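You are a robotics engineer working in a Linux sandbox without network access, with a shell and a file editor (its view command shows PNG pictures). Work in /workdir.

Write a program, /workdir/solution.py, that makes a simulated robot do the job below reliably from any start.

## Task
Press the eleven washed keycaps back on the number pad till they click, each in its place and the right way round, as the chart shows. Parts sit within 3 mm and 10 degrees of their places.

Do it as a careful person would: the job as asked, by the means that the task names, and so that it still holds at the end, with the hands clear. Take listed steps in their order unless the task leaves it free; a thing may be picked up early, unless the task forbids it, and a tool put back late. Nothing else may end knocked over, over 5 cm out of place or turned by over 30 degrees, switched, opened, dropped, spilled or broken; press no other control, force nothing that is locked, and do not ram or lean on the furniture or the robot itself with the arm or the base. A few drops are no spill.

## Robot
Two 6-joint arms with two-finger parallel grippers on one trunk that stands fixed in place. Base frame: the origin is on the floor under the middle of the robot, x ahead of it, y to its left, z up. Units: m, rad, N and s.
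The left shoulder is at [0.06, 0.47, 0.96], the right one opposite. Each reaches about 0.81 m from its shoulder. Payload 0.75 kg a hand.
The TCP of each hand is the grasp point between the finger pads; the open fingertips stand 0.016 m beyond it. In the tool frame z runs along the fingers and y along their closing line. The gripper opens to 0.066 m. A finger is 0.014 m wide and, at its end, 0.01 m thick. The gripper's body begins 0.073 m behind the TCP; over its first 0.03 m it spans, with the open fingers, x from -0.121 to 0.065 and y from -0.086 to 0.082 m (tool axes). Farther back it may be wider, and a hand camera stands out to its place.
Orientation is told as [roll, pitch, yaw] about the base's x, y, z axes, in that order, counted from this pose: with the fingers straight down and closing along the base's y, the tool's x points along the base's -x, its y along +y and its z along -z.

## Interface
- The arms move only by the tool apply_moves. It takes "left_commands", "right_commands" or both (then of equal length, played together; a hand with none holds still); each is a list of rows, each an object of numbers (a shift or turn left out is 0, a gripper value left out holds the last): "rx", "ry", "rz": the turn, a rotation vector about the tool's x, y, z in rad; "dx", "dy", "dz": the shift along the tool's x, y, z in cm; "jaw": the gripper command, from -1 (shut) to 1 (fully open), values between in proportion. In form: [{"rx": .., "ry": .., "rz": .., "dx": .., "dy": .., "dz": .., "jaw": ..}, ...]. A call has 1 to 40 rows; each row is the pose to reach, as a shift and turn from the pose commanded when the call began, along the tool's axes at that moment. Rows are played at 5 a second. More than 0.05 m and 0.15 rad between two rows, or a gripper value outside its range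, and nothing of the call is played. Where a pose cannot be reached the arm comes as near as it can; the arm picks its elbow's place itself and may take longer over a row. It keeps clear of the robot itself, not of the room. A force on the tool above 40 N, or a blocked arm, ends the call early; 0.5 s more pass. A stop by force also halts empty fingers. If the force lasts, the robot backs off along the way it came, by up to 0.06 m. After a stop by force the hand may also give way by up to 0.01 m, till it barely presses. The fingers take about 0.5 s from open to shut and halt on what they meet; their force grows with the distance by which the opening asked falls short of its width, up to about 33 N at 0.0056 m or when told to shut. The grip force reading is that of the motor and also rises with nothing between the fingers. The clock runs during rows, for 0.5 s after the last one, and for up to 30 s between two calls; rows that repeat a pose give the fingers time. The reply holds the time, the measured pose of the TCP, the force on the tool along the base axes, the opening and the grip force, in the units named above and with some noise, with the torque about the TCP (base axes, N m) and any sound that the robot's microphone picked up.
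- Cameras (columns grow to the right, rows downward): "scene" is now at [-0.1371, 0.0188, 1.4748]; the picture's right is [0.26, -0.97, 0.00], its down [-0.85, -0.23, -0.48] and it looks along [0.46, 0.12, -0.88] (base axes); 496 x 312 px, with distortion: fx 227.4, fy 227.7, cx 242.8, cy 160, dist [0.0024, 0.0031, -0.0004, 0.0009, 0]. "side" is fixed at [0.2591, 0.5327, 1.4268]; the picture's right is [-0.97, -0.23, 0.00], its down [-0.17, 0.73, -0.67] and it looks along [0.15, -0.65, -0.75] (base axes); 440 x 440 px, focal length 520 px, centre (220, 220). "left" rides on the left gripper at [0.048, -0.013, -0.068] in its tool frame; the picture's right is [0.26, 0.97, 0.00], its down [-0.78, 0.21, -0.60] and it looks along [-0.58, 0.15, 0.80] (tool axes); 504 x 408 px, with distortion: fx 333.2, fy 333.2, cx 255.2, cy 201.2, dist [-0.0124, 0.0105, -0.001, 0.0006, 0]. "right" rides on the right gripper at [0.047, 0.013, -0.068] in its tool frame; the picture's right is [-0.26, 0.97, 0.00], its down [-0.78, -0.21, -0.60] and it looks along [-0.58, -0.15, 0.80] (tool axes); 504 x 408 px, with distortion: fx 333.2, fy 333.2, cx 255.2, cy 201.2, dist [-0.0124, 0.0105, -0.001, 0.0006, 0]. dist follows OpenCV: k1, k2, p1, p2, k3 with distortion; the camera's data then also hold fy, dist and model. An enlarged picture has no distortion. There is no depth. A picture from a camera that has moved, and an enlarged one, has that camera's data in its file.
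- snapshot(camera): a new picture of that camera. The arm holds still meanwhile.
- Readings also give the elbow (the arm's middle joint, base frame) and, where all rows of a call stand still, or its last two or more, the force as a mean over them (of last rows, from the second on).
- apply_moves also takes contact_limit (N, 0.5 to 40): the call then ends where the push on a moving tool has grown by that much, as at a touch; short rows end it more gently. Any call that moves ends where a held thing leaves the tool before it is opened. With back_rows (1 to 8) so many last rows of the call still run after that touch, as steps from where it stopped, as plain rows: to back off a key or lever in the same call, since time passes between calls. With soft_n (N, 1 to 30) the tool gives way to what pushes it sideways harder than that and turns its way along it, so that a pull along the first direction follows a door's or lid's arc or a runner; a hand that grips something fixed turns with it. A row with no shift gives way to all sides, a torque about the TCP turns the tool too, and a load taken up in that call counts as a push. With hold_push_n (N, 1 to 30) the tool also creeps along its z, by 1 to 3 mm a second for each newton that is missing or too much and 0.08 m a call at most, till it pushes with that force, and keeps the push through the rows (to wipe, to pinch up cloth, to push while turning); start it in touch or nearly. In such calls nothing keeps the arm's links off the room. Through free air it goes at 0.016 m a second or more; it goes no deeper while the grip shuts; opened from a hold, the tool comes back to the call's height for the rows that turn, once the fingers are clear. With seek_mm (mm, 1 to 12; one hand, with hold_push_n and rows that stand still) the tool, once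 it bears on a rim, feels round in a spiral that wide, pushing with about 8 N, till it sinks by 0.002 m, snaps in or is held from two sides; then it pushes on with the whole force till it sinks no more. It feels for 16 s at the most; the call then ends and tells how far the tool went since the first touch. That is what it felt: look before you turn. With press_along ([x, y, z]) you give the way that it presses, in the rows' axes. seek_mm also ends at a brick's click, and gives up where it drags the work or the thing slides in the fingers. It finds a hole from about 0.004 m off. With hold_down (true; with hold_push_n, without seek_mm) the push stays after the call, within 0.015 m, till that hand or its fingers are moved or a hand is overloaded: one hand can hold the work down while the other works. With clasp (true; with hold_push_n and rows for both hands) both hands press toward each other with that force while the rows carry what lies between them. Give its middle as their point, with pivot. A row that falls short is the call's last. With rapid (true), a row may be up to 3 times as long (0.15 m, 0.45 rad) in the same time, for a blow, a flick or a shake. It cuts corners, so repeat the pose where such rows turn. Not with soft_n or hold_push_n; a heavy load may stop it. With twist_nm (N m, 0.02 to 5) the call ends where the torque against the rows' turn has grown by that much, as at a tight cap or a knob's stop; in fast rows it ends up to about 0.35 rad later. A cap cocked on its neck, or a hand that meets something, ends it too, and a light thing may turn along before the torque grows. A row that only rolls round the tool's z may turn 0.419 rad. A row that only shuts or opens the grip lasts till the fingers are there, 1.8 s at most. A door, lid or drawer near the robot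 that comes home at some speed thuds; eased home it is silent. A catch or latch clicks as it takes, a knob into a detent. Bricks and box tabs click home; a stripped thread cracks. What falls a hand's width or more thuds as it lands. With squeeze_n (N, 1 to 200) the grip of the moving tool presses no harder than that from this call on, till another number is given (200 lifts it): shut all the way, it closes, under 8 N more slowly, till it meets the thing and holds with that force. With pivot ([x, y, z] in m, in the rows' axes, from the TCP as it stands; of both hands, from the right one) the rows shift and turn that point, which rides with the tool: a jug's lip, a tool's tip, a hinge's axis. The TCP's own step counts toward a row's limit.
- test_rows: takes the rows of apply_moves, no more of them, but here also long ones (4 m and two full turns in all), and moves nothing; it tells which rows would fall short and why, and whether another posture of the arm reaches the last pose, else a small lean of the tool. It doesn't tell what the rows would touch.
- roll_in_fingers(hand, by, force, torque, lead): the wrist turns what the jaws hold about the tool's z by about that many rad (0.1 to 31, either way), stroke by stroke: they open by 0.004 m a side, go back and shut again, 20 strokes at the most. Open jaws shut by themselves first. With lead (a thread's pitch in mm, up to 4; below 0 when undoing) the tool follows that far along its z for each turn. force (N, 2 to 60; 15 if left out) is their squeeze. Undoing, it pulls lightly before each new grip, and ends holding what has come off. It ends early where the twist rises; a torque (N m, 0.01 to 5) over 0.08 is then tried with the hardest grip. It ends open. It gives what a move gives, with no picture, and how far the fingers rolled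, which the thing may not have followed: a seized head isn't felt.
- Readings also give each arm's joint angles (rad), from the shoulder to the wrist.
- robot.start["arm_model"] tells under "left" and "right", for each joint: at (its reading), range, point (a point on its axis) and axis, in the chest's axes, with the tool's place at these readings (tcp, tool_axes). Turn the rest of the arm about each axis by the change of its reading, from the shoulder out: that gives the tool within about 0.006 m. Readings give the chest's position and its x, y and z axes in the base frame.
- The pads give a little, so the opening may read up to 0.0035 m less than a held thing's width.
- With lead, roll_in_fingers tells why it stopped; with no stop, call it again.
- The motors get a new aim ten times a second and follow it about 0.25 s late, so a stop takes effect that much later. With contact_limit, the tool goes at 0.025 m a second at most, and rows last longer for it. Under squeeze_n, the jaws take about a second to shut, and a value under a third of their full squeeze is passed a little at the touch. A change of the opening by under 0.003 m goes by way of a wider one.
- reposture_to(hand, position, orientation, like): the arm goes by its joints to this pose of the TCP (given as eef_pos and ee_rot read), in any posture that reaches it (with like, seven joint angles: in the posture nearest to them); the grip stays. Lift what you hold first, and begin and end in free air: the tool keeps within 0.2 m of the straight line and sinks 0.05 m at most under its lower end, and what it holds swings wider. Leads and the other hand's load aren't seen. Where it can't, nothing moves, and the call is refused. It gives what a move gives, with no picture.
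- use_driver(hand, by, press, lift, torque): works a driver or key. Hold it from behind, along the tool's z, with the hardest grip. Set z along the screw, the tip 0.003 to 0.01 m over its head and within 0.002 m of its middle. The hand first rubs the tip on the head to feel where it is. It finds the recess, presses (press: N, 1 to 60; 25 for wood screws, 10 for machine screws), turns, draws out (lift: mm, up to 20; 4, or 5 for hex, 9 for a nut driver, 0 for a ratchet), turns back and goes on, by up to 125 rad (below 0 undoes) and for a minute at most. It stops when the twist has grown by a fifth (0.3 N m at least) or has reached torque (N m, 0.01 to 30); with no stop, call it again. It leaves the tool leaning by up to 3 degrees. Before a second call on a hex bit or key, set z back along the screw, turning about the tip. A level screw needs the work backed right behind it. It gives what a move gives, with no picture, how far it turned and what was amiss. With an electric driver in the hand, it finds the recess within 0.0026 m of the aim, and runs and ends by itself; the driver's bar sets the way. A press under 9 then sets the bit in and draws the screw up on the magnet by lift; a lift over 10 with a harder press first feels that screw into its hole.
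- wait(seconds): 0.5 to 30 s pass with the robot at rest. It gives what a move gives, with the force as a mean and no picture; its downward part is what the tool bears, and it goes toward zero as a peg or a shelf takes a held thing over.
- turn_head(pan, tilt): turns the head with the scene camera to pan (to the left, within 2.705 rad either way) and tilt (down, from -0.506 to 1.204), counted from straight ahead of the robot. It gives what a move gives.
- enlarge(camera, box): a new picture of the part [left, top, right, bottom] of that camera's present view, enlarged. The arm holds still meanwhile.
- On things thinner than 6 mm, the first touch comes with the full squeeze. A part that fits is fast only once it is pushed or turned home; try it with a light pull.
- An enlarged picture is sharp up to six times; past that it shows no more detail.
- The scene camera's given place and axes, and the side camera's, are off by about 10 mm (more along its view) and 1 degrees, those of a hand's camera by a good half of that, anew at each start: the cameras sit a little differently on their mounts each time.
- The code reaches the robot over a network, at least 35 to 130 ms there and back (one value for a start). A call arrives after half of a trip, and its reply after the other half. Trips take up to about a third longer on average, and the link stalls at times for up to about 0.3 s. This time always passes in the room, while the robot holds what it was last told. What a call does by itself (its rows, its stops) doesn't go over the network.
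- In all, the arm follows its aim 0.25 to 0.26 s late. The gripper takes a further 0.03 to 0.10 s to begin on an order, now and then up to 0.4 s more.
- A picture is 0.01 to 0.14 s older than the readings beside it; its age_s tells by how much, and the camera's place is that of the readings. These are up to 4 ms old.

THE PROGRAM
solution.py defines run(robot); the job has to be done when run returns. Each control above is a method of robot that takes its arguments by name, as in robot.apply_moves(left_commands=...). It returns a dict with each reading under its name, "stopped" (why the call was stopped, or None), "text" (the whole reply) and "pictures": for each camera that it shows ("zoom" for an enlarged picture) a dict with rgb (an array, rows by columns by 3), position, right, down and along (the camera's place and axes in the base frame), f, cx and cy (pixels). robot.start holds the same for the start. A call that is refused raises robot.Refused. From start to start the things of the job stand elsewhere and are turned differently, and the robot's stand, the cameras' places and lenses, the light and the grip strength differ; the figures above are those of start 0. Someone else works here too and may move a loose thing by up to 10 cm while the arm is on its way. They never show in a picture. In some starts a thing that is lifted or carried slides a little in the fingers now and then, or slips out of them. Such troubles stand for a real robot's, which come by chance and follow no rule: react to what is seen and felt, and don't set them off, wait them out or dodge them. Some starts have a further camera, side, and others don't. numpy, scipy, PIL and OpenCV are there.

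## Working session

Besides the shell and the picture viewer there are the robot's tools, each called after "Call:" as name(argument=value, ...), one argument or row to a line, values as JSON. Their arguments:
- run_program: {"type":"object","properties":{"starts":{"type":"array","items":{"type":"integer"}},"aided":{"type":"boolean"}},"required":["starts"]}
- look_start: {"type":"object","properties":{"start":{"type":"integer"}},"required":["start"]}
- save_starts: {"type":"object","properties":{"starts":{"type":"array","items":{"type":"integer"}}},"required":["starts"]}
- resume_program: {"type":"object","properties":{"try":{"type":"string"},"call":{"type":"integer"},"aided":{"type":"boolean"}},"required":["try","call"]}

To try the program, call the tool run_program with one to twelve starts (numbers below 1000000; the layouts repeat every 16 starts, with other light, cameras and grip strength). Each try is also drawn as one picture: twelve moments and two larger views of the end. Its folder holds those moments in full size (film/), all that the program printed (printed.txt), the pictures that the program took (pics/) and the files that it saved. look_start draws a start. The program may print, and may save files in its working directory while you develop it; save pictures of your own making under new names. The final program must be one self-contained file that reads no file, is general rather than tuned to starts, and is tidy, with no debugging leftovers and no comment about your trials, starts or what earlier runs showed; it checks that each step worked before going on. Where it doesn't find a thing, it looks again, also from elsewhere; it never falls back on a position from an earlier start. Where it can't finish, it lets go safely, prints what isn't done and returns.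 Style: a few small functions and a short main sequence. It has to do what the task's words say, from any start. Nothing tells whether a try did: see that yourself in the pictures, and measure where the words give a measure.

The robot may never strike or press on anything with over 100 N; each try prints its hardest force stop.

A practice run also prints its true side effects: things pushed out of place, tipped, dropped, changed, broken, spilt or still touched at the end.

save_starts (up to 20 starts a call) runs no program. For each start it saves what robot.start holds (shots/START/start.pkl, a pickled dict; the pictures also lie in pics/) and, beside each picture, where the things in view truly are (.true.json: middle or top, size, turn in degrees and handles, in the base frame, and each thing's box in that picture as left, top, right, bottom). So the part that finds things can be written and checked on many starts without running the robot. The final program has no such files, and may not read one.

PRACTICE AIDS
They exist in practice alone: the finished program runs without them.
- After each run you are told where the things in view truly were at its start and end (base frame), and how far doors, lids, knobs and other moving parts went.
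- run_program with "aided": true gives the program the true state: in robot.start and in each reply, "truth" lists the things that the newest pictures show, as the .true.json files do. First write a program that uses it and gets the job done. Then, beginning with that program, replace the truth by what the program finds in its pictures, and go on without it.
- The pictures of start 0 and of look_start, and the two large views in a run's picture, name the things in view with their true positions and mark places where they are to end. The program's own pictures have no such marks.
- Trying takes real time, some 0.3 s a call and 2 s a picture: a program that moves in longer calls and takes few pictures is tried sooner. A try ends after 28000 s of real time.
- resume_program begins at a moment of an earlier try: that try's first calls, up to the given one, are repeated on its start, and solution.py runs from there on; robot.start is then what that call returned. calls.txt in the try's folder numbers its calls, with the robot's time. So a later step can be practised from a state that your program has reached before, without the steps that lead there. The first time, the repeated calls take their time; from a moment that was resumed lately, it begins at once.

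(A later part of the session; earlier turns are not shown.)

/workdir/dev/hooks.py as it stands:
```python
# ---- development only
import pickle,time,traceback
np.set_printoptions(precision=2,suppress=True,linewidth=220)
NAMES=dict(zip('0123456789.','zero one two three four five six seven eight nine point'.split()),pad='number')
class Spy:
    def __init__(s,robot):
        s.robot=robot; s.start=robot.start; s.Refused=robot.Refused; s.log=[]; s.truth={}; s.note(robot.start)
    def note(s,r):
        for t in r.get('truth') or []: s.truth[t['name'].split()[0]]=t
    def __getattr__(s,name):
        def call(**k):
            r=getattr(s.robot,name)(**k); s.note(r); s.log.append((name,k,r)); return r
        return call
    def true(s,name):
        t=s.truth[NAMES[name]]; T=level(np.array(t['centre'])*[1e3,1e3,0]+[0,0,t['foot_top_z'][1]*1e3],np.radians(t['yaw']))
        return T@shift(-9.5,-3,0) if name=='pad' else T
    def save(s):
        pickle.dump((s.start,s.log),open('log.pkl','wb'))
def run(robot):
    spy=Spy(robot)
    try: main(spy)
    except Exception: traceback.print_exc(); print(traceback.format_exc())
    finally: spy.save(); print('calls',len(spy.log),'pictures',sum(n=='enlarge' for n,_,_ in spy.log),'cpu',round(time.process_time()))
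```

```bash
cd /workdir; for r in runs/016_start7 runs/016_start8; do sed -n '/errors/,$p' $r/printed.txt | grep -v '^ cap' | cut -c1-250 | head -90; done
```

```text
errors [ 0.46 -0.09 -0.22 -1.87 -1.26 -0.55  0.03  0.35 -0.01] [-0.19 -0.01  0.  ] 741.9540413894919
245 -240 760 -1.3 right hand would fall short: row 1 (row 1: the arm would meet the robot's body; short by 0.024 m and 0.035 rad; no clear posture reaches the last pose from here; it does with the tool turned by [-0.07, 0.244, 0.0] rad about the base
245 -240 775 -1.3 every row is in reach
265 -240 760 -1.57 every row is in reach
285 -240 760 -1.57 every row is in reach
305 -240 760 -1.57 every row is in reach
245 -240 760 0 every row is in reach
265 -240 760 0 every row is in reach
245 -100 760 0 every row is in reach
245 -100 760 -1.57 right hand would fall short: row 1 (row 1: the arm would meet the robot's body; short by 0.014 m and 0.052 rad; no clear posture reaches the last pose from here; it does with the tool turned by [0.0, 0.262, 0.0] rad about the base 
==  6 (0, 0)
3 0
 settle [ 0.1 -0.1  1.5] leads [  6. -12.  -3.   1.   5.  11.]
 settle [-1.3 -1.1 -0. ] [ 0.5 -0.1  0.2] leads [  3. -15.   4.   6.   0.   5.]
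 before [-0.38 -0.35 -6.75]
 grip 15.6 3.7 [1.1 2.  1.2] moved [ 0.1   0.34 -0.1 ] 37.8
 held 0.996 [-0.04  0.04 -0.03] [0.77 0.61 0.15] sd [0.1  0.41 0.64] in hand [ 0.47  0.17 -7.  ] w 15.6
 held 0.995 [ 0.26 -0.02 -0.07] [0.01 0.1  0.15] sd [0.1  0.41 0.65] in hand [ 0.57  0.18 -7.15] w 15.6
 pad 8 0.95 sc 7.5 surprise 0.6 [-0.07  0.2  -0.  ] [-0.26  0.28 -0.32] sd [0.06 0.07 0.19]
 settle [0.4 0.6 2.1] [1.  1.1 0.5] [-0.4  1.   0.4] leads [  6. -17.  -2.   3.   4.   6.]
 pad 9 0.95 sc 6.3 surprise 0.9 [ 0.17  0.07 -0.03] [ 0.2   0.02 -0.32] sd [0.05 0.06 0.13]
 held 0.962 [ 0.26  1.09 -0.31] [ 1.23  0.69 -0.85] sd [0.05 0.23 0.37] in hand [ 1.26  1.41 -6.31] w 15.5
 settle [0.2 0.2 0.4] leads [  4. -19.   1.   8.   0.   2.]
  dn [ 0.2 -0.3 -0. ] [ 0.2 -0.2  6. ] [-0.03, -0.9, 5.28] 15.5 []
  dn [ 0.2 -0.3 -0. ] [ 0.1 -0.2  5.9] [-1.07, -1.56, 6.26] 15.5 []
  dn [ 0.2 -0.3 -0. ] [ 0.2 -0.1  5.9] [0.34, -0.91, 10.42] 15.6 []
  dn [ 0.3 -0.3 -0.1] [ 0.2 -0.   5.9] [-0.21, -1.09, 13.43] 15.6 []
  dn [ 0.4 -0.2 -0.1] [ 0.2 -0.   5.9] [-0.5, -2.08, 14.14] 15.5 []
  dn [ 0.4 -0.2 -0.1] [ 0.2 -0.   5.9] [-0.42, -1.1, 17.28] 15.6 []
  dn [ 0.4 -0.2 -0.1] [0.2 0.1 5.9] [0.52, -0.62, 20.08] 15.6 []
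  dn [ 0.4 -0.2 -0.1] [0.3 0.1 5.9] [0.38, -1.16, 22.26] 15.6 []
 held 0.985 [0.3  7.01 0.07] [-0.08 -0.4  -0.7 ] sd [0.03 0.49 0.78] in hand [ 0.88  1.32 -5.61] w 15.6
 opened 18.700000000000003 0.2
 pad 13 0.94 sc 9.8 surprise 0.6 [-0.01 -0.08  0.03] [ 0.2  -0.09  0.03] sd [0.04 0.06 0.15]
[0.37, -0.09, 0.766] -94.0 13 [0.758, 0.773]
==  4 (0, 2.5)
1 0
 settle [ 0.6 -1.4 -1.1] [-1.4  0.1 -1. ] [0.3 0.  1. ] leads [  5. -18.   3.   3.  -0.   9.]
 settle [-0.  -0.7 -0. ] leads [  4. -19.   5.   4.   1.   6.]
 before [-0.33 -0.6  -6.46]
 grip 16.8 0.2 [ 0.4  0.5 -1.6] moved [-0.99 -1.17 -0.62] 85.0
 held 0.996 [-0.18 -0.53 -0.01] [ 0.84 -0.04  0.51] sd [0.1  0.43 0.65] in hand [-0.56  0.04 -7.58] w 16.8
 held 0.883 [-0.45 -3.1   0.12] [-1.22 -0.26 -0.94] sd [0.1  0.67 1.02] in hand [-0.29  1.25 -6.63] w 16.0
 pad 10 0.93 sc 7.7 surprise 0.6 [-0.   -0.09  0.02] [ 0.83 -0.53 -0.56] sd [0.09 0.08 0.15]
 settle [ 0.5 -0.   0.8] leads [  4. -21.   6.   1.  -2.   8.]
 pad 9 0.94 sc 6.6 surprise 0.3 [ 0.02  0.03 -0.06] [-0.05  0.   -0.08] sd [0.09 0.08 0.13]
 held 0.887 [ 0.01 -0.35 -0.08] [ 0.01  0.   -0.06] sd [0.06 0.27 0.4 ] in hand [-0.3   1.23 -6.58] w 16.0
 settle [0.7 1.2 0.5] [-0.8  0.2 -1.1] [0.9 0.8 0.2] [ 0.2 -0.3  1.1] [0.1 0.8 1. ] [-1.3 -0.3 -1.1] leads [  5. -19.   2.   2.  -2.  11.]
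  dn [0.1 0.3 0.1] [-0.1  3.1  6.3] [0.57, 0.39, 1.7] 16.0 []
  dn [0.1 0.2 0.1] [0.1 2.8 4.5] [-0.42, -1.23, 2.67] 16.0 []
  dn [0.2 0.3 0.1] [-0.4  3.2  4.3] [-0.61, -0.98, 3.91] 16.0 []
  dn [0.2 0.3 0.2] [0.5 2.6 2.5] [-0.59, -1.68, 5.5] 15.6 []
  dn [0.  0.  0.2] [0.1 0.5 1. ] [-2.27, -3.22, 6.73] 15.9 []
  dn [ 0.  -0.   0.2] [-0.   0.6  0.3] [-3.14, -3.69, 7.22] 15.8 []
  dn [0.  0.1 0.2] [-0.3  0.8  0.2] [-3.21, -3.91, 8.64] 15.8 []
  dn [ 0.3  0.  -0.2] [-0.4  1.2 -0.1] [-1.3, -1.4, 9.93] 15.8 []
  dn [ 0.3 -0.1 -0.2] [ 0.1  1.2 -0.7] [-2.06, -2.42, 12.31] 15.8 ['heard: snap']
 held 0.985 [-0.88  1.12  0.16] [1.01 0.21 1.18] sd [0.09 0.54 0.77] in hand [-0.52  0.3  -7.82] w 15.8
 opened 18.9 0.6
 pad 13 0.93 sc 9.0 surprise 3.8 [-0.12 -0.04 -0.25] [1.12 0.78 0.13] sd [0.03 0.06 0.12]
[0.372, -0.057, 0.763] -94.0 0 [0.757, 0.769]
==  5 (0, 0)
1 0
MOVED
 settle [-0.4 -1.4 -2.2] [ 0.2 -0.   0.7] leads [  4. -14.  -2.   4.   5.   5.]
 settle [-0.8  0.7 -0.2] [ 0.1 -0.8 -0.2] leads [  5. -14.   1.   4.   1.   8.]
 before [ 0.82 -0.09 -6.27]
 grip 15.5 4.0 [-1.5 -0.7  0.2] moved [-0.29 -0.43 -0.2 ] 131.5
 held 0.996 [ 0.12 -0.69 -0.  ] [-0.56  0.21  0.25] sd [0.1  0.44 0.7 ] in hand [ 0.19  0.18 -6.72] w 15.5
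 held 0.0 [-0.  0.  0.] [0. 0. 0.] sd [1.5 1.5 1.5] in hand [ 0.19  0.18 -6.72] w 13.899999999999999
stopped in row 3 (right hand): the held thing left the tool; the commanded pose is now the measured one
==  2 (2.5, 0)
0 0
 settle [-2.1 -7.2 -5.9] [-0.9 -0.7 -1.4] leads [ 3. -1.  7. -3.  8. 12.]
 settle [-0.3 -0.5 -0.9] leads [ 3.  2.  7. -5.  9. 13.]
 before [-0.39 -0.41 -5.58]
 grip 15.100000000000001 5.7 [1.4 0.5 0.3] moved [ 0.11 -0.01  0.  ] 148.6
 held 0.998 [ 0.92 -0.02  0.24] [1.29 0.4  0.54] sd [0.25 0.06 0.39] in hand [-1.65 -0.11 -6.11] w 15.100000000000001
 held 0.997 [ 0.12 -0.01  0.06] [-0.    0.    0.01] sd [0.25 0.07 0.39] in hand [-1.65 -0.11 -6.12] w 15.100000000000001
 pad 12 0.95 sc 7.9 surprise 0.7 [-0.05 -0.14 -0.08] [ 0.97 -0.17 -0.78] sd [0.07 0.04 0.16]
 settle [ 0.7 -0.4  0.7] leads [ 1. -2. 12. -3.  3.  8.]
 pad 10 0.95 sc 7.0 surprise 1.0 [ 0.06 -0.01 -0.01] [ 0.06  0.24 -0.35] sd [0.06 0.04 0.12]
 held 0.855 [ 0.5  -0.16 -0.53] [-0.46 -0.56 -0.33] sd [0.26 0.1  0.4 ] in hand [-1.18 -0.66 -5.78] w 15.100000000000001
 settle [-0.1  0.6 -0.8] [0.3 0.  0.3] leads [ 2.  1.  8. -3.  4. 12.]
  dn [0.1 0.1 0.2] [ 1.8 -0.3  5.7] [0.43, -0.11, 2.77] 15.100000000000001 []
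  dn [0.1 0.2 0.2] [ 1.1 -0.7  4.7] [-0.46, 0.0, 4.36] 14.5 []
  dn [0.2 0.2 0.4] [ 0.5 -0.8  4. ] [-0.43, -0.44, 5.06] 14.4 []
  dn [0.3 0.4 0.4] [-0.1 -0.6  3.5] [-0.7, -0.09, 5.48] 14.8 []
  dn [0.3 0.4 0.2] [-0.5 -0.7  2.5] [-1.79, -0.95, 8.23] 14.7 []
  dn [0.3 0.4 0.2] [-0.8 -0.7  2.3] [-2.78, -2.59, 10.24] 14.7 []
errors [-0.23 -0.21 -0.25  1.95 -0.68  2.88 -0.03  0.42  0.08] [-0.07 -0.12  0.  ] 740.6684134410667
245 -240 760 -1.3 right hand would fall short: row 1 (row 1: the arm would meet the robot's body; short by 0.027 m and 0.035 rad; no clear posture reaches the last pose from here; it does with the tool turned by [-0.07, 0.244, 0.0] rad about the base
245 -240 775 -1.3 every row is in reach
265 -240 760 -1.57 every row is in reach
285 -240 760 -1.57 every row is in reach
305 -240 760 -1.57 every row is in reach
245 -240 760 0 every row is in reach
265 -240 760 0 every row is in reach
245 -100 760 0 every row is in reach
245 -100 760 -1.57 right hand would fall short: row 1 (row 1: the arm would meet the robot's body; short by 0.017 m and 0.087 rad; no clear posture reaches the last pose from here; it does with the tool turned by [0.0, 0.262, 0.0] rad about the base 
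==  6 (0, 0)
1 0
 settle [ 1.7 -1.4  1.8] [-0.9  0.1 -2.5] [-1.3 -0.1 -0.9] leads [ 5. -9.  2. -4. -3. 11.]
 settle [-1.1 -0.4  1.4] [-0.4 -0.2 -0.3] leads [  7. -13.   4.  -3.   1.   9.]
 before [ 0.38  0.09 -6.18]
 grip 15.100000000000001 5.9 [ 0.9  0.8 -0.2] moved [-0.32 -0.45 -0.11] 41.5
 held 0.996 [ 0.11 -0.69 -0.11] [ 0.05 -0.14 -0.3 ] sd [0.13 0.4  0.69] in hand [ 0.01  0.19 -5.99] w 15.100000000000001
 held 0.995 [ 0.06 -0.23 -0.07] [ 0.02  0.01 -0.01] sd [0.13 0.41 0.71] in hand [ 0.    0.17 -5.98] w 15.0
 pad 10 0.93 sc 6.8 surprise 0.7 [ 0.07 -0.2   0.03] [ 0.78  0.62 -0.45] sd [0.07 0.1  0.22]
 settle [2.  1.5 1.6] [-0.9 -1.   1.4] [-1.1  1.   1.8] [ 0.3  2.  -0.4] [ 1.  -0.9 -2.3] [2.1 1.3 1.1] leads [  5. -14.  -3.  -1.  -3.   7.]
 pad 9 0.93 sc 7.3 surprise 0.4 [ 0.05 -0.03 -0.03] [0.02 0.1  0.  ] sd [0.07 0.09 0.19]
 held 0.993 [-0.09 -0.13 -0.05] [ 0.02  0.04 -0.06] sd [0.07 0.21 0.36] in hand [-0.04  0.15 -5.91] w 15.0
 settle [-2.  -1.5  0.8] [ 0.2  0.2 -0.7] leads [  6. -19.   5.  -1.  -2.   8.]
  dn [-0.   0.   0.2] [ 0.3 -0.2  5.1] [1.33, 1.7, 4.79] 15.0 []
  dn [0.1 0.  0.2] [ 0.3 -0.2  5.1] [2.15, 2.18, 8.23] 15.0 []
  dn [ 0.4 -0.   0.2] [ 0.4 -0.3  5.2] [1.75, 1.36, 11.15] 15.0 []
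  dn [ 0.4 -0.   0.2] [ 0.4 -0.2  5.2] [1.24, 1.23, 13.23] 15.0 []
  dn [ 0.4 -0.   0.2] [ 0.5 -0.2  5.2] [1.31, 0.22, 15.25] 15.0 []
  dn [ 0.4 -0.   0.2] [ 0.5 -0.2  5.2] [1.89, 1.16, 15.51] 15.0 []
  dn [ 0.4 -0.   0.2] [ 0.6 -0.2  5.2] [1.35, 1.09, 17.66] 14.9 []
  dn [0.5 0.  0.2] [ 0.6 -0.   5.2] [0.88, 1.18, 20.79] 14.9 []
  dn [ 0.6 -0.1  0.2] [ 0.6 -0.   5.2] [0.25, -0.2, 21.67] 14.9 []
  dn [0.6 0.  0.1] [ 0.6 -0.   5.1] [1.57, 2.22, 25.57] 15.0 []
 held 0.994 [ 0.19 -0.34  0.01] [ 0.03  0.09 -0.18] sd [0.13 0.44 0.77] in hand [-0.13  0.11 -5.74] w 15.0
 opened 17.7 0.1
 pad 13 0.71 sc 8.9 surprise 1.1 [-0.03  0.05  0.04] [ 0.02 -0.42 -0.01] sd [0.06 0.08 0.19]
[0.343, -0.08, 0.764] -94.0 0 [0.758, 0.77]
==  4 (0, 2.5)
1 0
 settle [ 1.3  0.7 -1.3] [ 0.  -1.1  1.2] leads [  2. -15.  -0.   4.   0.  -3.]
 settle [-0.2 -0.6 -0.3] leads [  4. -14.  -2.  -2.   5.   6.]
 before [ 0.45 -0.32 -6.25]
 grip 14.6 6.3 [0.6 1.6 0.5] moved [ 0.23 -0.14 -0.11] 86.9
 held 0.995 [-0.19 -0.78  0.28] [-0.44  0.25 -0.04] sd [0.13 0.41 0.69] in hand [ 0.29  0.35 -6.31] w 14.6
 held 0.992 [ 0.22  0.21 -0.02] [ 0.02  0.09 -0.14] sd [0.13 0.42 0.71] in hand [ 0.2   0.33 -6.17] w 14.7
 pad 8 0.93 sc 7.1 surprise 0.6 [ 0.    0.01 -0.04] [ 0.51  0.38 -0.45] sd [0.1  0.1  0.17]
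 settle [0.2 2.3 3.9] [-1.2 -2.5 -2.7] [ 0.3 -0.2 -0.6] leads [  4. -23.  10.   1.  -8.   4.]
 pad 10 0.92 sc 6.7 surprise 0.9 [ 0.04  0.05 -0.01] [-0.02  0.13 -0.35] sd [0.09 0.09 0.13]
 held 0.964 [-0.78  1.1  -0.32] [ 0.51 -0.48 -0.68] sd [0.09 0.23 0.38] in hand [ 0.69 -0.19 -5.5 ] w 14.6
 settle [-1.1  0.4  0.1] [ 1.7 -0.2  1.6] [-0.7  1.2 -0. ] [-1.8 -0.2 -0.8] [0.7 2.8 1.4] [ 0.9 -0.5 -1.2] leads [  6. -18.  -2.   4.   2.   3.]
  dn [ 0.2  0.3 -0.1] [-0.8  1.4  7.4] [1.11, 0.2, 1.91] 14.6 []
  dn [ 0.2  0.3 -0.1] [-0.9  1.2  5.3] [0.17, -0.74, 2.96] 14.6 []
  dn [ 0.4  0.4 -0.1] [-1.4  1.3  5.1] [-0.37, -1.05, 5.31] 14.5 []
  dn [ 0.1 -0.2 -0.1] [-0.   0.3  2.8] [-1.06, -2.22, 5.03] 14.5 []
  dn [ 0.1 -0.2 -0.1] [-0.1  0.2  2.4] [-2.96, -4.77, 6.67] 14.6 []
  dn [ 0.2 -0.  -0.2] [0.1 0.2 0.6] [-0.18, -0.87, 7.89] 14.6 ['heard: snap']
 held 0.992 [-1.48  1.06  0.06] [-0.33  0.55 -0.03] sd [0.17 0.48 0.75] in hand [ 0.14  0.13 -5.46] w 14.6
 opened 17.7 0.0
 pad 14 0.93 sc 9.5 surprise 2.0 [ 0.    0.   -0.11] [-0.35  0.6   0.19] sd [0.04 0.07 0.12]
[0.346, -0.041, 0.763] -94.0 0 [0.757, 0.769]
==  5 (0, 0)
'NoneType' object is not subscriptable
==  2 (2.5, 0)
0 0
 settle [-2.4 -3.6 -2.6] [0.1 0.4 0.4] leads [  4. -14.   2.   5.   6.   3.]
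 settle [ 0.5  1.  -0.7] [-0.6  1.1  0.6] [-0.1  0.4  0.5] leads [  8. -12.  -2.   2.   6.   5.]
 before [ 0.16  0.38 -6.99]
 grip 15.2 8.1 [ 0.9 -0.1 -0.4] moved [-0.08  0.22 -0.2 ] 132.6
 held 0.994 [-0.2  -0.29  0.11] [ 0.3  -0.04 -0.21] sd [0.26 0.09 0.45] in hand [-0.27  0.15 -6.98] w 15.2
 held 0.993 [-5.28  0.11  0.31] [-0.1   0.66 -0.74] sd [0.24 0.05 0.42] in hand [-0.17  0.81 -6.24] w 15.100000000000001
 pad 12 0.93 sc 7.9 surprise 0.9 [-0.03 -0.05 -0.11] [-1.1  -0.65 -0.45] sd [0.07 0.05 0.18]
 settle [ 1.4 -0.1  1.2] [ 1.4  0.1 -0.3] leads [  6. -13.  -2.  -2.   3.   7.]
 pad 11 0.93 sc 7.0 surprise 0.9 [-0.01 -0.02 -0.13] [0.17 0.26 0.1 ] sd [0.06 0.05 0.14]
 held 0.998 [-0.2   0.01 -0.19] [ 0.1  -0.02 -0.02] sd [0.16 0.03 0.29] in hand [-0.27  0.8  -6.22] w 15.100000000000001
 settle [0.3 1.5 2.2] [-1.4 -0.6 -2.6] [-0.2  0.4 -0.5] [ 0.4 -0.1 -0.8] [ 2.4 -0.   1.9] [ 0.8 -1.7  0.8] leads [  5. -16.  -2.  -4.   1.   8.]
  dn [ 0.3  0.2 -0.1] [0.9 0.5 5.5] [0.66, 0.96, 1.63] 15.100000000000001 []
  dn [ 0.3  0.2 -0.1] [1.2 0.3 4.7] [1.12, 0.95, 1.62] 15.100000000000001 []
  dn [ 0.2  0.2 -0.1] [1.1 0.1 2. ] [-0.15, -0.36, 1.93] 15.100000000000001 []
  dn [0.3 0.2 0. ] [1.  0.3 1.8] [-0.78, -1.38, 4.25] 15.100000000000001 []
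  dn [ 0.4  0.3 -0. ] [0.7 0.5 1.7] [0.59, -0.3, 7.38] 15.100000000000001 []
  dn [ 0.3  0.3 -0.2] [0.6 0.3 1.6] [0.6, -0.99, 9.81] 15.100000000000001 []
  dn [ 0.3  0.3 -0.2] [ 1.4  0.2 -1. ] [0.82, -0.41, 10.31] 15.7 ['heard: snap']
 held 0.998 [ 0.24 -0.16 -0.18] [-0.45 -0.    1.63] sd [0.22 0.04 0.39] in hand [ 0.18  0.96 -7.84] w 15.7
 opened 18.5 0.1
 pad 14 0.73 sc 8.8 surprise 1.3 [ 0.1  -0.   -0.02] [-0.13 -0.38  0.22] sd [0.05 0.03 0.12]
[0.326, -0.059, 0.763] -95.0 0 [0.757, 0.769]
==  1 (0, 0)
'NoneType' object is not subscriptable
calls 144 pictures 35 cpu 13
```

```bash
cd /workdir; ls; ls dev src; cat dev/build.sh; cat src/10_head.py src/20_geometry.py
```

```text
dev
out
pics
runs
shots
solution.py
src
start0
dev:
a3.py
a4.py
a4b.py
a4c.py
a5.py
a6.py
build.sh
capcal.py
e1.py
e2.py
e3.py
e4.py
e5.py
e6.py
e7.py
e8.py
fingcal.py
hecal.py
hooks.py
kin.py
lib0.py
mkleg.py
mont.py
ov.py
padcal.py
plot.py
replay.py
t_vis.py
x1.py
x2.py
x3.py
x4.py
x5.py
x5lib.py
x6.py
xlib.py

src:
10_head.py
15_legends.py
20_geometry.py
30_vision.py
40_arm.py
50_world.py
#!/bin/sh
# build.sh extra files...
cd /workdir; cat src/[1-5]*.py dev/hooks.py "$@" > solution.py
"""Press the eleven keycaps back onto the number pad.

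Lengths are in mm. A pose is a 4x4 matrix. A cap's frame lies in the middle of its top face and the
pad's frame over key 5 at the height of the key tops, both with y toward the top of the legends and
z up. A hand's frame lies between its fingertips, with the tool's axes.
"""
import base64

import cv2
import numpy as np
from numpy.linalg import inv, norm
from scipy.spatial.transform import Rotation

PITCH = 19.05
SEATS = {name: np.array([x * PITCH, y * PITCH, 0.]) for name, (x, y) in {
    '7': (-1, 1), '8': (0, 1), '9': (1, 1), '4': (-1, 0), '5': (0, 0), '6': (1, 0),
    '1': (-1, -1), '2': (0, -1), '3': (1, -1), '0': (-.5, -2), '.': (1, -2),
    'Num': (-1, 2), '/': (0, 2), '*': (1, 2), '-': (2, 2), '+': (2, .5), 'Ent': (2, -1.5)}.items()}
CAPS, FIXED = list(SEATS)[:11], list(SEATS)[11:]
CAP_HEIGHT, PAD_HEIGHT = 11.5, 29.
STEM_MIDDLE = np.array([0., 0., -9.])
OPEN = 66.

# ---------------------------------------------------------------- geometry

def frame(turn=np.eye(3), place=(0., 0., 0.)):
    pose = np.eye(4)
    pose[:3, :3], pose[:3, 3] = turn, place
    return pose


def twist(x):
    """The pose with the rotation vector x[:3] and the shift x[3:]."""
    return frame(cv2.Rodrigues(np.array(x[:3], float))[0], x[3:])


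def untwist(pose):
    return np.r_[Rotation.from_matrix(pose[:3, :3]).as_rotvec(), pose[:3, 3]]


def shift(x, y, z):
    return frame(place=(x, y, z))


def level(place, yaw):
    return twist(np.r_[0, 0, yaw, place])


def yaw_of(pose):
    return np.arctan2(pose[1, 0], pose[0, 0])


def carry(pose, points):
    return np.asarray(points) @ pose[:3, :3].T + pose[:3, 3]


def spread(turn, place):
    """The covariance of a pose that is off by about that many degrees and mm."""
    return np.diag(np.r_[np.radians(np.ones(3) * turn), np.ones(3) * place] ** 2)


def adjoint(pose):
    """Carries a small twist from the frame `pose` over to the frame in which `pose` is given."""
    turn = pose[:3, :3]
    return np.block([[turn, np.zeros((3, 3))], [np.cross(pose[:3, 3], turn.T).T, turn]])


def half_size(name):
    """Half the width and depth of a key at its foot."""
    return np.array([9 + PITCH / 2 * (name == '0'), 9 + PITCH / 2 * (name in ('+', 'Ent'))])


def cap_corners(name):
    foot = half_size(name)
    return np.array([[sx * (foot[0] - taper), sy * (foot[1] - taper), z] for sx in (-1, 1)
                     for sy in (-1, 1) for taper, z in ((1.95, 0), (0, -CAP_HEIGHT))])


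def finger_corners(width, side, length):
    """The wedge that ends a finger: four corners at its tip, then four that far up."""
    return np.array([[edge * (5.03 + .275 * up) - .06 * up, side * (width / 2 + out), -up]
                     for up in (0, length) for edge in (1, -1)
                     for out in (.06 + .097 * up, 1.76 + .44 * up)])
```

```bash
cd /workdir; cat src/30_vision.py
```

```text
# ---------------------------------------------------------------- pictures

def blur(image, sigma):
    return cv2.GaussianBlur(image, (0, 0), sigma)


def disc(size):
    return cv2.getStructuringElement(cv2.MORPH_ELLIPSE, (int(size) | 1,) * 2)


def shrunk(image, count):
    return cv2.resize(image, (count, count), interpolation=cv2.INTER_AREA)


def dark_marks(patch, size):
    """How much darker each point is than its surroundings, for strokes under `size` samples wide."""
    ground = cv2.morphologyEx(patch, cv2.MORPH_CLOSE, disc(size))
    return (ground - patch) / (ground + 8)


def light_marks(patch, size):
    ground = cv2.morphologyEx(patch, cv2.MORPH_OPEN, disc(size))
    return (patch - ground) / (ground + 8)


def read_legends():
    sheet = cv2.imdecode(np.frombuffer(base64.b64decode(LEGEND_SHEET), np.uint8), 0)
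    return {name: np.float32(tile[::-1] > 0) for name, tile in zip(SEATS, np.split(sheet, len(SEATS)))}


INK = read_legends()


def legend(name, count):
    """A key's legend on count x count samples over 14 mm, with y growing with the row."""
    return shrunk(INK[name], count)


def grid(middle, half, count):
    """count x count points that cover a level square."""
    steps = (np.arange(count) + .5) * 2 * half / count - half
    x, y = np.meshgrid(steps, steps)
    return np.dstack([x, y, 0 * x]) + middle


class View:
    """One picture without distortion. Its methods take a thing's pose in the camera's frame."""

    def __init__(self, picture):
        rgb = picture['rgb'].astype(np.float32)
        self.gray = rgb.mean(2)
        self.red = (rgb[..., 0] - rgb[..., 1:].mean(2)) / (rgb.sum(2) + 40)
        self.clear = np.ones_like(self.gray)
        self.focal, self.centre = picture['f'], np.array([picture['cx'], picture['cy']])
        self.read = camera_pose(picture)

    def pixels(self, pose, points):
        points = carry(pose, points)
        return self.centre + self.focal * points[..., :2] / np.maximum(points[..., 2:], 1)

    def sample(self, image, pixels):
        pixels = pixels.astype(np.float32)
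        return cv2.remap(image, pixels[..., 0], pixels[..., 1], cv2.INTER_LINEAR)

    def hide(self, pose, corners):
        """Marks what a convex body covers."""
        hull = cv2.convexHull(np.int32(self.pixels(pose, corners).clip(-3e4, 3e4)))
        cv2.fillConvexPoly(self.clear, hull, 0)

    def flat(self, image, pose, points):
        """The image at a grid of points, and where these are in plain sight."""
        pixels = self.pixels(pose, points)
        return self.sample(image, pixels), self.sample(self.clear, pixels) > .99


def camera_pose(picture):
    axes = np.array([picture[axis] for axis in ('right', 'down', 'along')]).T
    return frame(Rotation.from_matrix(axes).as_matrix(), 1000 * np.array(picture['position']))


def slides(pose, points):
    """How far points seem to move within their level plane for each part of a small twist."""
    ray = points - inv(pose)[:3, 3]
    moves = np.concatenate([np.cross(np.eye(3), points[:, None]), np.eye(3) + 0 * points[:, None]], 1)
    return (moves[..., :2] - moves[..., 2:] * (ray[:, None, :2] / ray[:, None, 2:])).transpose(0, 2, 1)


def legend_terms(view, pose, name, middle, soft):
    """Compares a legend with the picture: (Jacobian, residual, likeness), or None if it is hidden."""
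    count = 35 if soft > .45 else 70
    step = 14 / count
    points = grid(middle, 7, count)
    patch, clear = view.flat(view.gray, pose, grid(middle, 7, 140))
    patch, clear = shrunk(patch, 70), shrunk(np.float32(clear), count) > .99
    patch = shrunk(light_marks(patch, 15) if name in FIXED else dark_marks(patch, 19), count)
    clear &= np.abs(points - middle).max(2) < 6.5
    pixel = norm(carry(pose, middle)) / view.focal
    ink = blur(legend(name, count), .7 * pixel / step + .1)
    if (ink * clear).sum() < .45 * ink.sum():
        return None
    weight = blur(np.float32(clear), soft / step) + 1e-6
    patch, ink = (blur(image * clear, soft / step) / weight for image in (patch, ink))
    slope = np.dstack(np.gradient(ink, step)[::-1])[clear]
    patch, ink, points = patch[clear], ink[clear], points[clear]
    shading = np.c_[np.ones(len(ink)), (points - middle)[:, :2]]
    jacobian = -np.einsum('ni,nij->nj', slope, slides(pose, points))
    columns = np.c_[patch, ink, jacobian]
    columns -= shading @ np.linalg.lstsq(shading, columns, rcond=None)[0]
    patch, ink, jacobian = columns[:, 0], columns[:, 1], columns[:, 2:]
    likeness = patch @ ink / (norm(patch) * norm(ink) + 1e-9)
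    if likeness < .3:
        return None
    residual = patch * (ink @ ink) / (patch @ ink) - ink
    trust = 1 / (1 + (residual / (3 * np.median(np.abs(residual)) + .15)) ** 2)
    gain = np.sqrt(trust) * step / (.08 + .25 * pixel + 1.5 * (1 - likeness))
    return jacobian * gain[:, None], residual * gain, likeness


def stem_terms(view, pose, name, covered, soft):
    """Compares the middle of a bare red stem with the picture, as legend_terms does."""
    middle = SEATS[name] + STEM_MIDDLE
    ray = inv(pose)[:3, 3] - middle
    path = middle + np.outer(np.linspace(-1, 9, 11), ray / ray[2])
    for key in covered:
        if (np.abs(path - SEATS[key])[:, :2] < half_size(key) + 2.5 - .17 * np.arange(11)[:, None]).all(1).any():
            return None
    points = grid(middle, 8, 64)
    patch, clear = view.flat(view.red, pose, points)
    count, labels, stats, _ = cv2.connectedComponentsWithStats(np.uint8(blur(patch, 1) > .1))
    if count < 2:
        return None
    blob = labels == 1 + stats[1:, 4].argmax()
    rim = cv2.dilate(np.uint8(blob), disc(5)) > 0
    if not 7 < blob.sum() / 16 < 20 + 25 * norm(ray[:2]) / ray[2] or not clear[rim].all():
        return None
    sigma = .12 + .25 * norm(ray) / view.focal + soft / 4
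    offset = (points[blob].mean(0) - middle)[:2]
    return slides(pose, middle[None])[0] / sigma, offset / sigma, 1 - norm(offset) / (4 + 8 * soft)


def fit_pose(marks, guess, doubt, start=None):
    """Refines a pose on the marks that marks(pose, soft) reports.

    Gives the pose, its covariance and the likeness of each mark that was seen.
    """
    prior = inv(doubt)
    pose = guess if start is None else start
    for soft, least in zip((1., .8, .6, .5, .3, .2, .2, .2), (.3, .4, .5, .6, .6, .65, .7, .7)):
        terms = {name: term for name, term in marks(pose, soft).items() if term and term[2] > least}
        known = prior + sum(jacobian.T @ jacobian for jacobian, _, _ in terms.values())
        pull = sum(jacobian.T @ residual for jacobian, residual, _ in terms.values())
        pose = pose @ twist(np.linalg.solve(known, pull - prior @ untwist(inv(guess) @ pose)))
    return pose, inv(known), {name: term[2] for name, term in terms.items()}


def fit_cap(view, name, guess, doubt, start=None):
    pose, doubt, seen = fit_pose(
        lambda pose, soft: {name: legend_terms(view, pose, name, np.zeros(3), soft)}, guess, doubt, start)
    return pose, doubt, seen.get(name, 0.)


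def fit_pad(view, seated, guess, doubt, start=None):
    covered = FIXED + list(seated)
    return fit_pose(lambda pose, soft: {
        name: legend_terms(view, pose, name, SEATS[name], soft) if name in covered
        else stem_terms(view, pose, name, covered, soft) for name in SEATS}, guess, doubt, start)


def peak(scores):
    row, column = np.unravel_index(scores.argmax(), scores.shape)
    return scores[row, column], row, column


def search_caps(view, pose, reach, names, yaws, step):
    """Looks for legends in the plane of `pose`: (likeness, name, pose) for each place, best first."""
    size = round(14 / step)
    margin = size // 6
    count = 2 * round(reach / step) + size + 2 * margin
    step = 14 / size
    points = grid(np.zeros(3), count * step / 2, count)
    shrink = step * view.focal / norm(pose[:3, 3])
    patch, clear = view.flat(blur(view.gray, .4 * shrink), pose, points)
    marks = dark_marks(patch, 4 / step) * cv2.erode(np.uint8(clear), disc(3))
    marks += np.float32(np.indices(marks.shape).sum(0) % 2) * .04
    trials, scores = [], []
    for name in names:
        tile = np.pad(blur(legend(name, size), .6), margin)
        for yaw in yaws:
            turn = cv2.getRotationMatrix2D(((len(tile) - 1) / 2,) * 2, -np.degrees(yaw), 1)
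            score = cv2.matchTemplate(marks, cv2.warpAffine(tile, turn, tile.shape), cv2.TM_CCOEFF_NORMED)
            trials.append((name, yaw))
            scores.append(score.astype(np.float16))
    scores = np.array(scores)
    best, found = scores.max(0).astype(np.float32), []
    while best.max() > .5:
        score, row, column = peak(best)
        name, yaw = trials[scores[:, row, column].argmax()]
        place = points[row, column] + np.array([1, 1, 0]) * (len(tile) - 1) * step / 2
        found.append((score, name, pose @ level(place, yaw)))
        cv2.circle(best, (int(column), int(row)), round(12 / step), 0, -1)
    return found


def search_pad(view, pose, reach, seated, yaws):
    """Looks for the pad's stems and legends around `pose`: (marks that agree, pose)."""
    count, rim = 2 * round(reach), 60
    points = grid(np.zeros(3), count / 2 + rim, count + 2 * rim)
    shrink = .4 * view.focal / norm(pose[:3, 3]) + .01
    red, clear = view.flat(blur(view.red, shrink), pose, points + STEM_MIDDLE)
    stems = blur(np.clip((red - blur(red, 5)) / .08, 0, 1) * clear, 1.3)
    gray, clear = view.flat(blur(view.gray, shrink), pose, points)
    clear = cv2.erode(np.uint8(clear), disc(5))
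    light = blur(np.clip(light_marks(gray, 5) / .5, 0, 1) * clear, 1.5) * .7
    dark = blur(np.clip(dark_marks(gray, 5) / .3, 0, 1) * clear, 2.)
    best = 0, pose
    for yaw in yaws:
        total = np.zeros((count, count), np.float32)
        for name, seat in SEATS.items():
            x, y, _ = np.round(carry(level(np.zeros(3), yaw), seat)).astype(int) + rim
            total += (light if name in FIXED else dark if name in seated else stems)[y:y + count, x:x + count]
        score, row, column = peak(total)
        if score > best[0]:
            best = score, pose @ level(points[row + rim, column + rim], yaw)
    return best


def finger_outline(view, pose, width, edges=None):
    """Points on the outline of both fingertips, their outward normals and the edges they lie on."""
    corners = view.pixels(pose, np.vstack([finger_corners(width, side, 22) for side in (1, -1)]))
    if edges is None:
        hulls = [first + cv2.convexHull(np.float32(corners[first:first + 8]), returnPoints=False).ravel()
                 for first in (0, 8)]
        edges = np.array([(a, b, part) for hull in hulls for a, b in zip(hull, np.roll(hull, -1))
                          if min(a % 8, b % 8) < 4 and a // 2 != b // 2 for part in np.linspace(.1, .9, 9)])
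    first, last = corners[edges[:, 0].astype(int)], corners[edges[:, 1].astype(int)]
    along = (last - first) / norm(last - first, axis=1)[:, None]
    return first + edges[:, 2:] * (last - first), along[:, ::-1] * (1, -1), edges


def fit_fingers(views, guess):
    """The hand's pose in its camera's frame, from (view, opening) pairs that show the dark fingers."""
    def contrast(pose, reach):
        total = 0
        for view, width in views:
            points, normals, _ = finger_outline(view, pose, width)
            outer, inner = view.sample(view.gray, np.stack([points + reach * normals, points - reach * normals]))
            total += np.clip((outer - inner) / (outer + inner + 20), -.25, .25).mean()
        return total / len(views)

    pose = guess
    for step, span in ((3, 5), (1, 2)):
        steps = step * (np.indices((2 * span + 1,) * 3).reshape(3, -1).T - span)
        pose = max((pose @ shift(*offset) for offset in steps), key=lambda trial: contrast(trial, 3 * step))
    prior = inv(spread(.4, 10))
    for reach in (6, 4, 3, 2, 2):
        known, pull = prior.copy(), -prior @ untwist(inv(guess) @ pose)
        for view, width in views:
            points, normals, edges = finger_outline(view, pose, width)
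            offsets = np.arange(-reach, reach + .1, .25)
            rise = np.gradient(view.sample(blur(view.gray, .7), points[:, None] + normals[:, None] * offsets[:, None]), axis=1)
            top = np.maximum(rise - .6 * rise.max(1, keepdims=True), 0) + 1e-9
            residual = top @ offsets / top.sum(1)
            weight = np.clip(rise.max(1) - 1, 0, 1) / (1 + (4 * residual / reach) ** 2) / .6 ** 2
            jacobian = np.stack([((finger_outline(view, pose @ twist(nudge), width, edges)[0] - points) * normals).sum(1)
                                 for nudge in 1e-4 * np.eye(6)], 1) / 1e-4
            known += jacobian.T @ (jacobian * weight[:, None])
            pull += jacobian.T @ (residual * weight)
        pose = pose @ twist(np.linalg.solve(known, pull))
    return pose, contrast(pose, 2)
```

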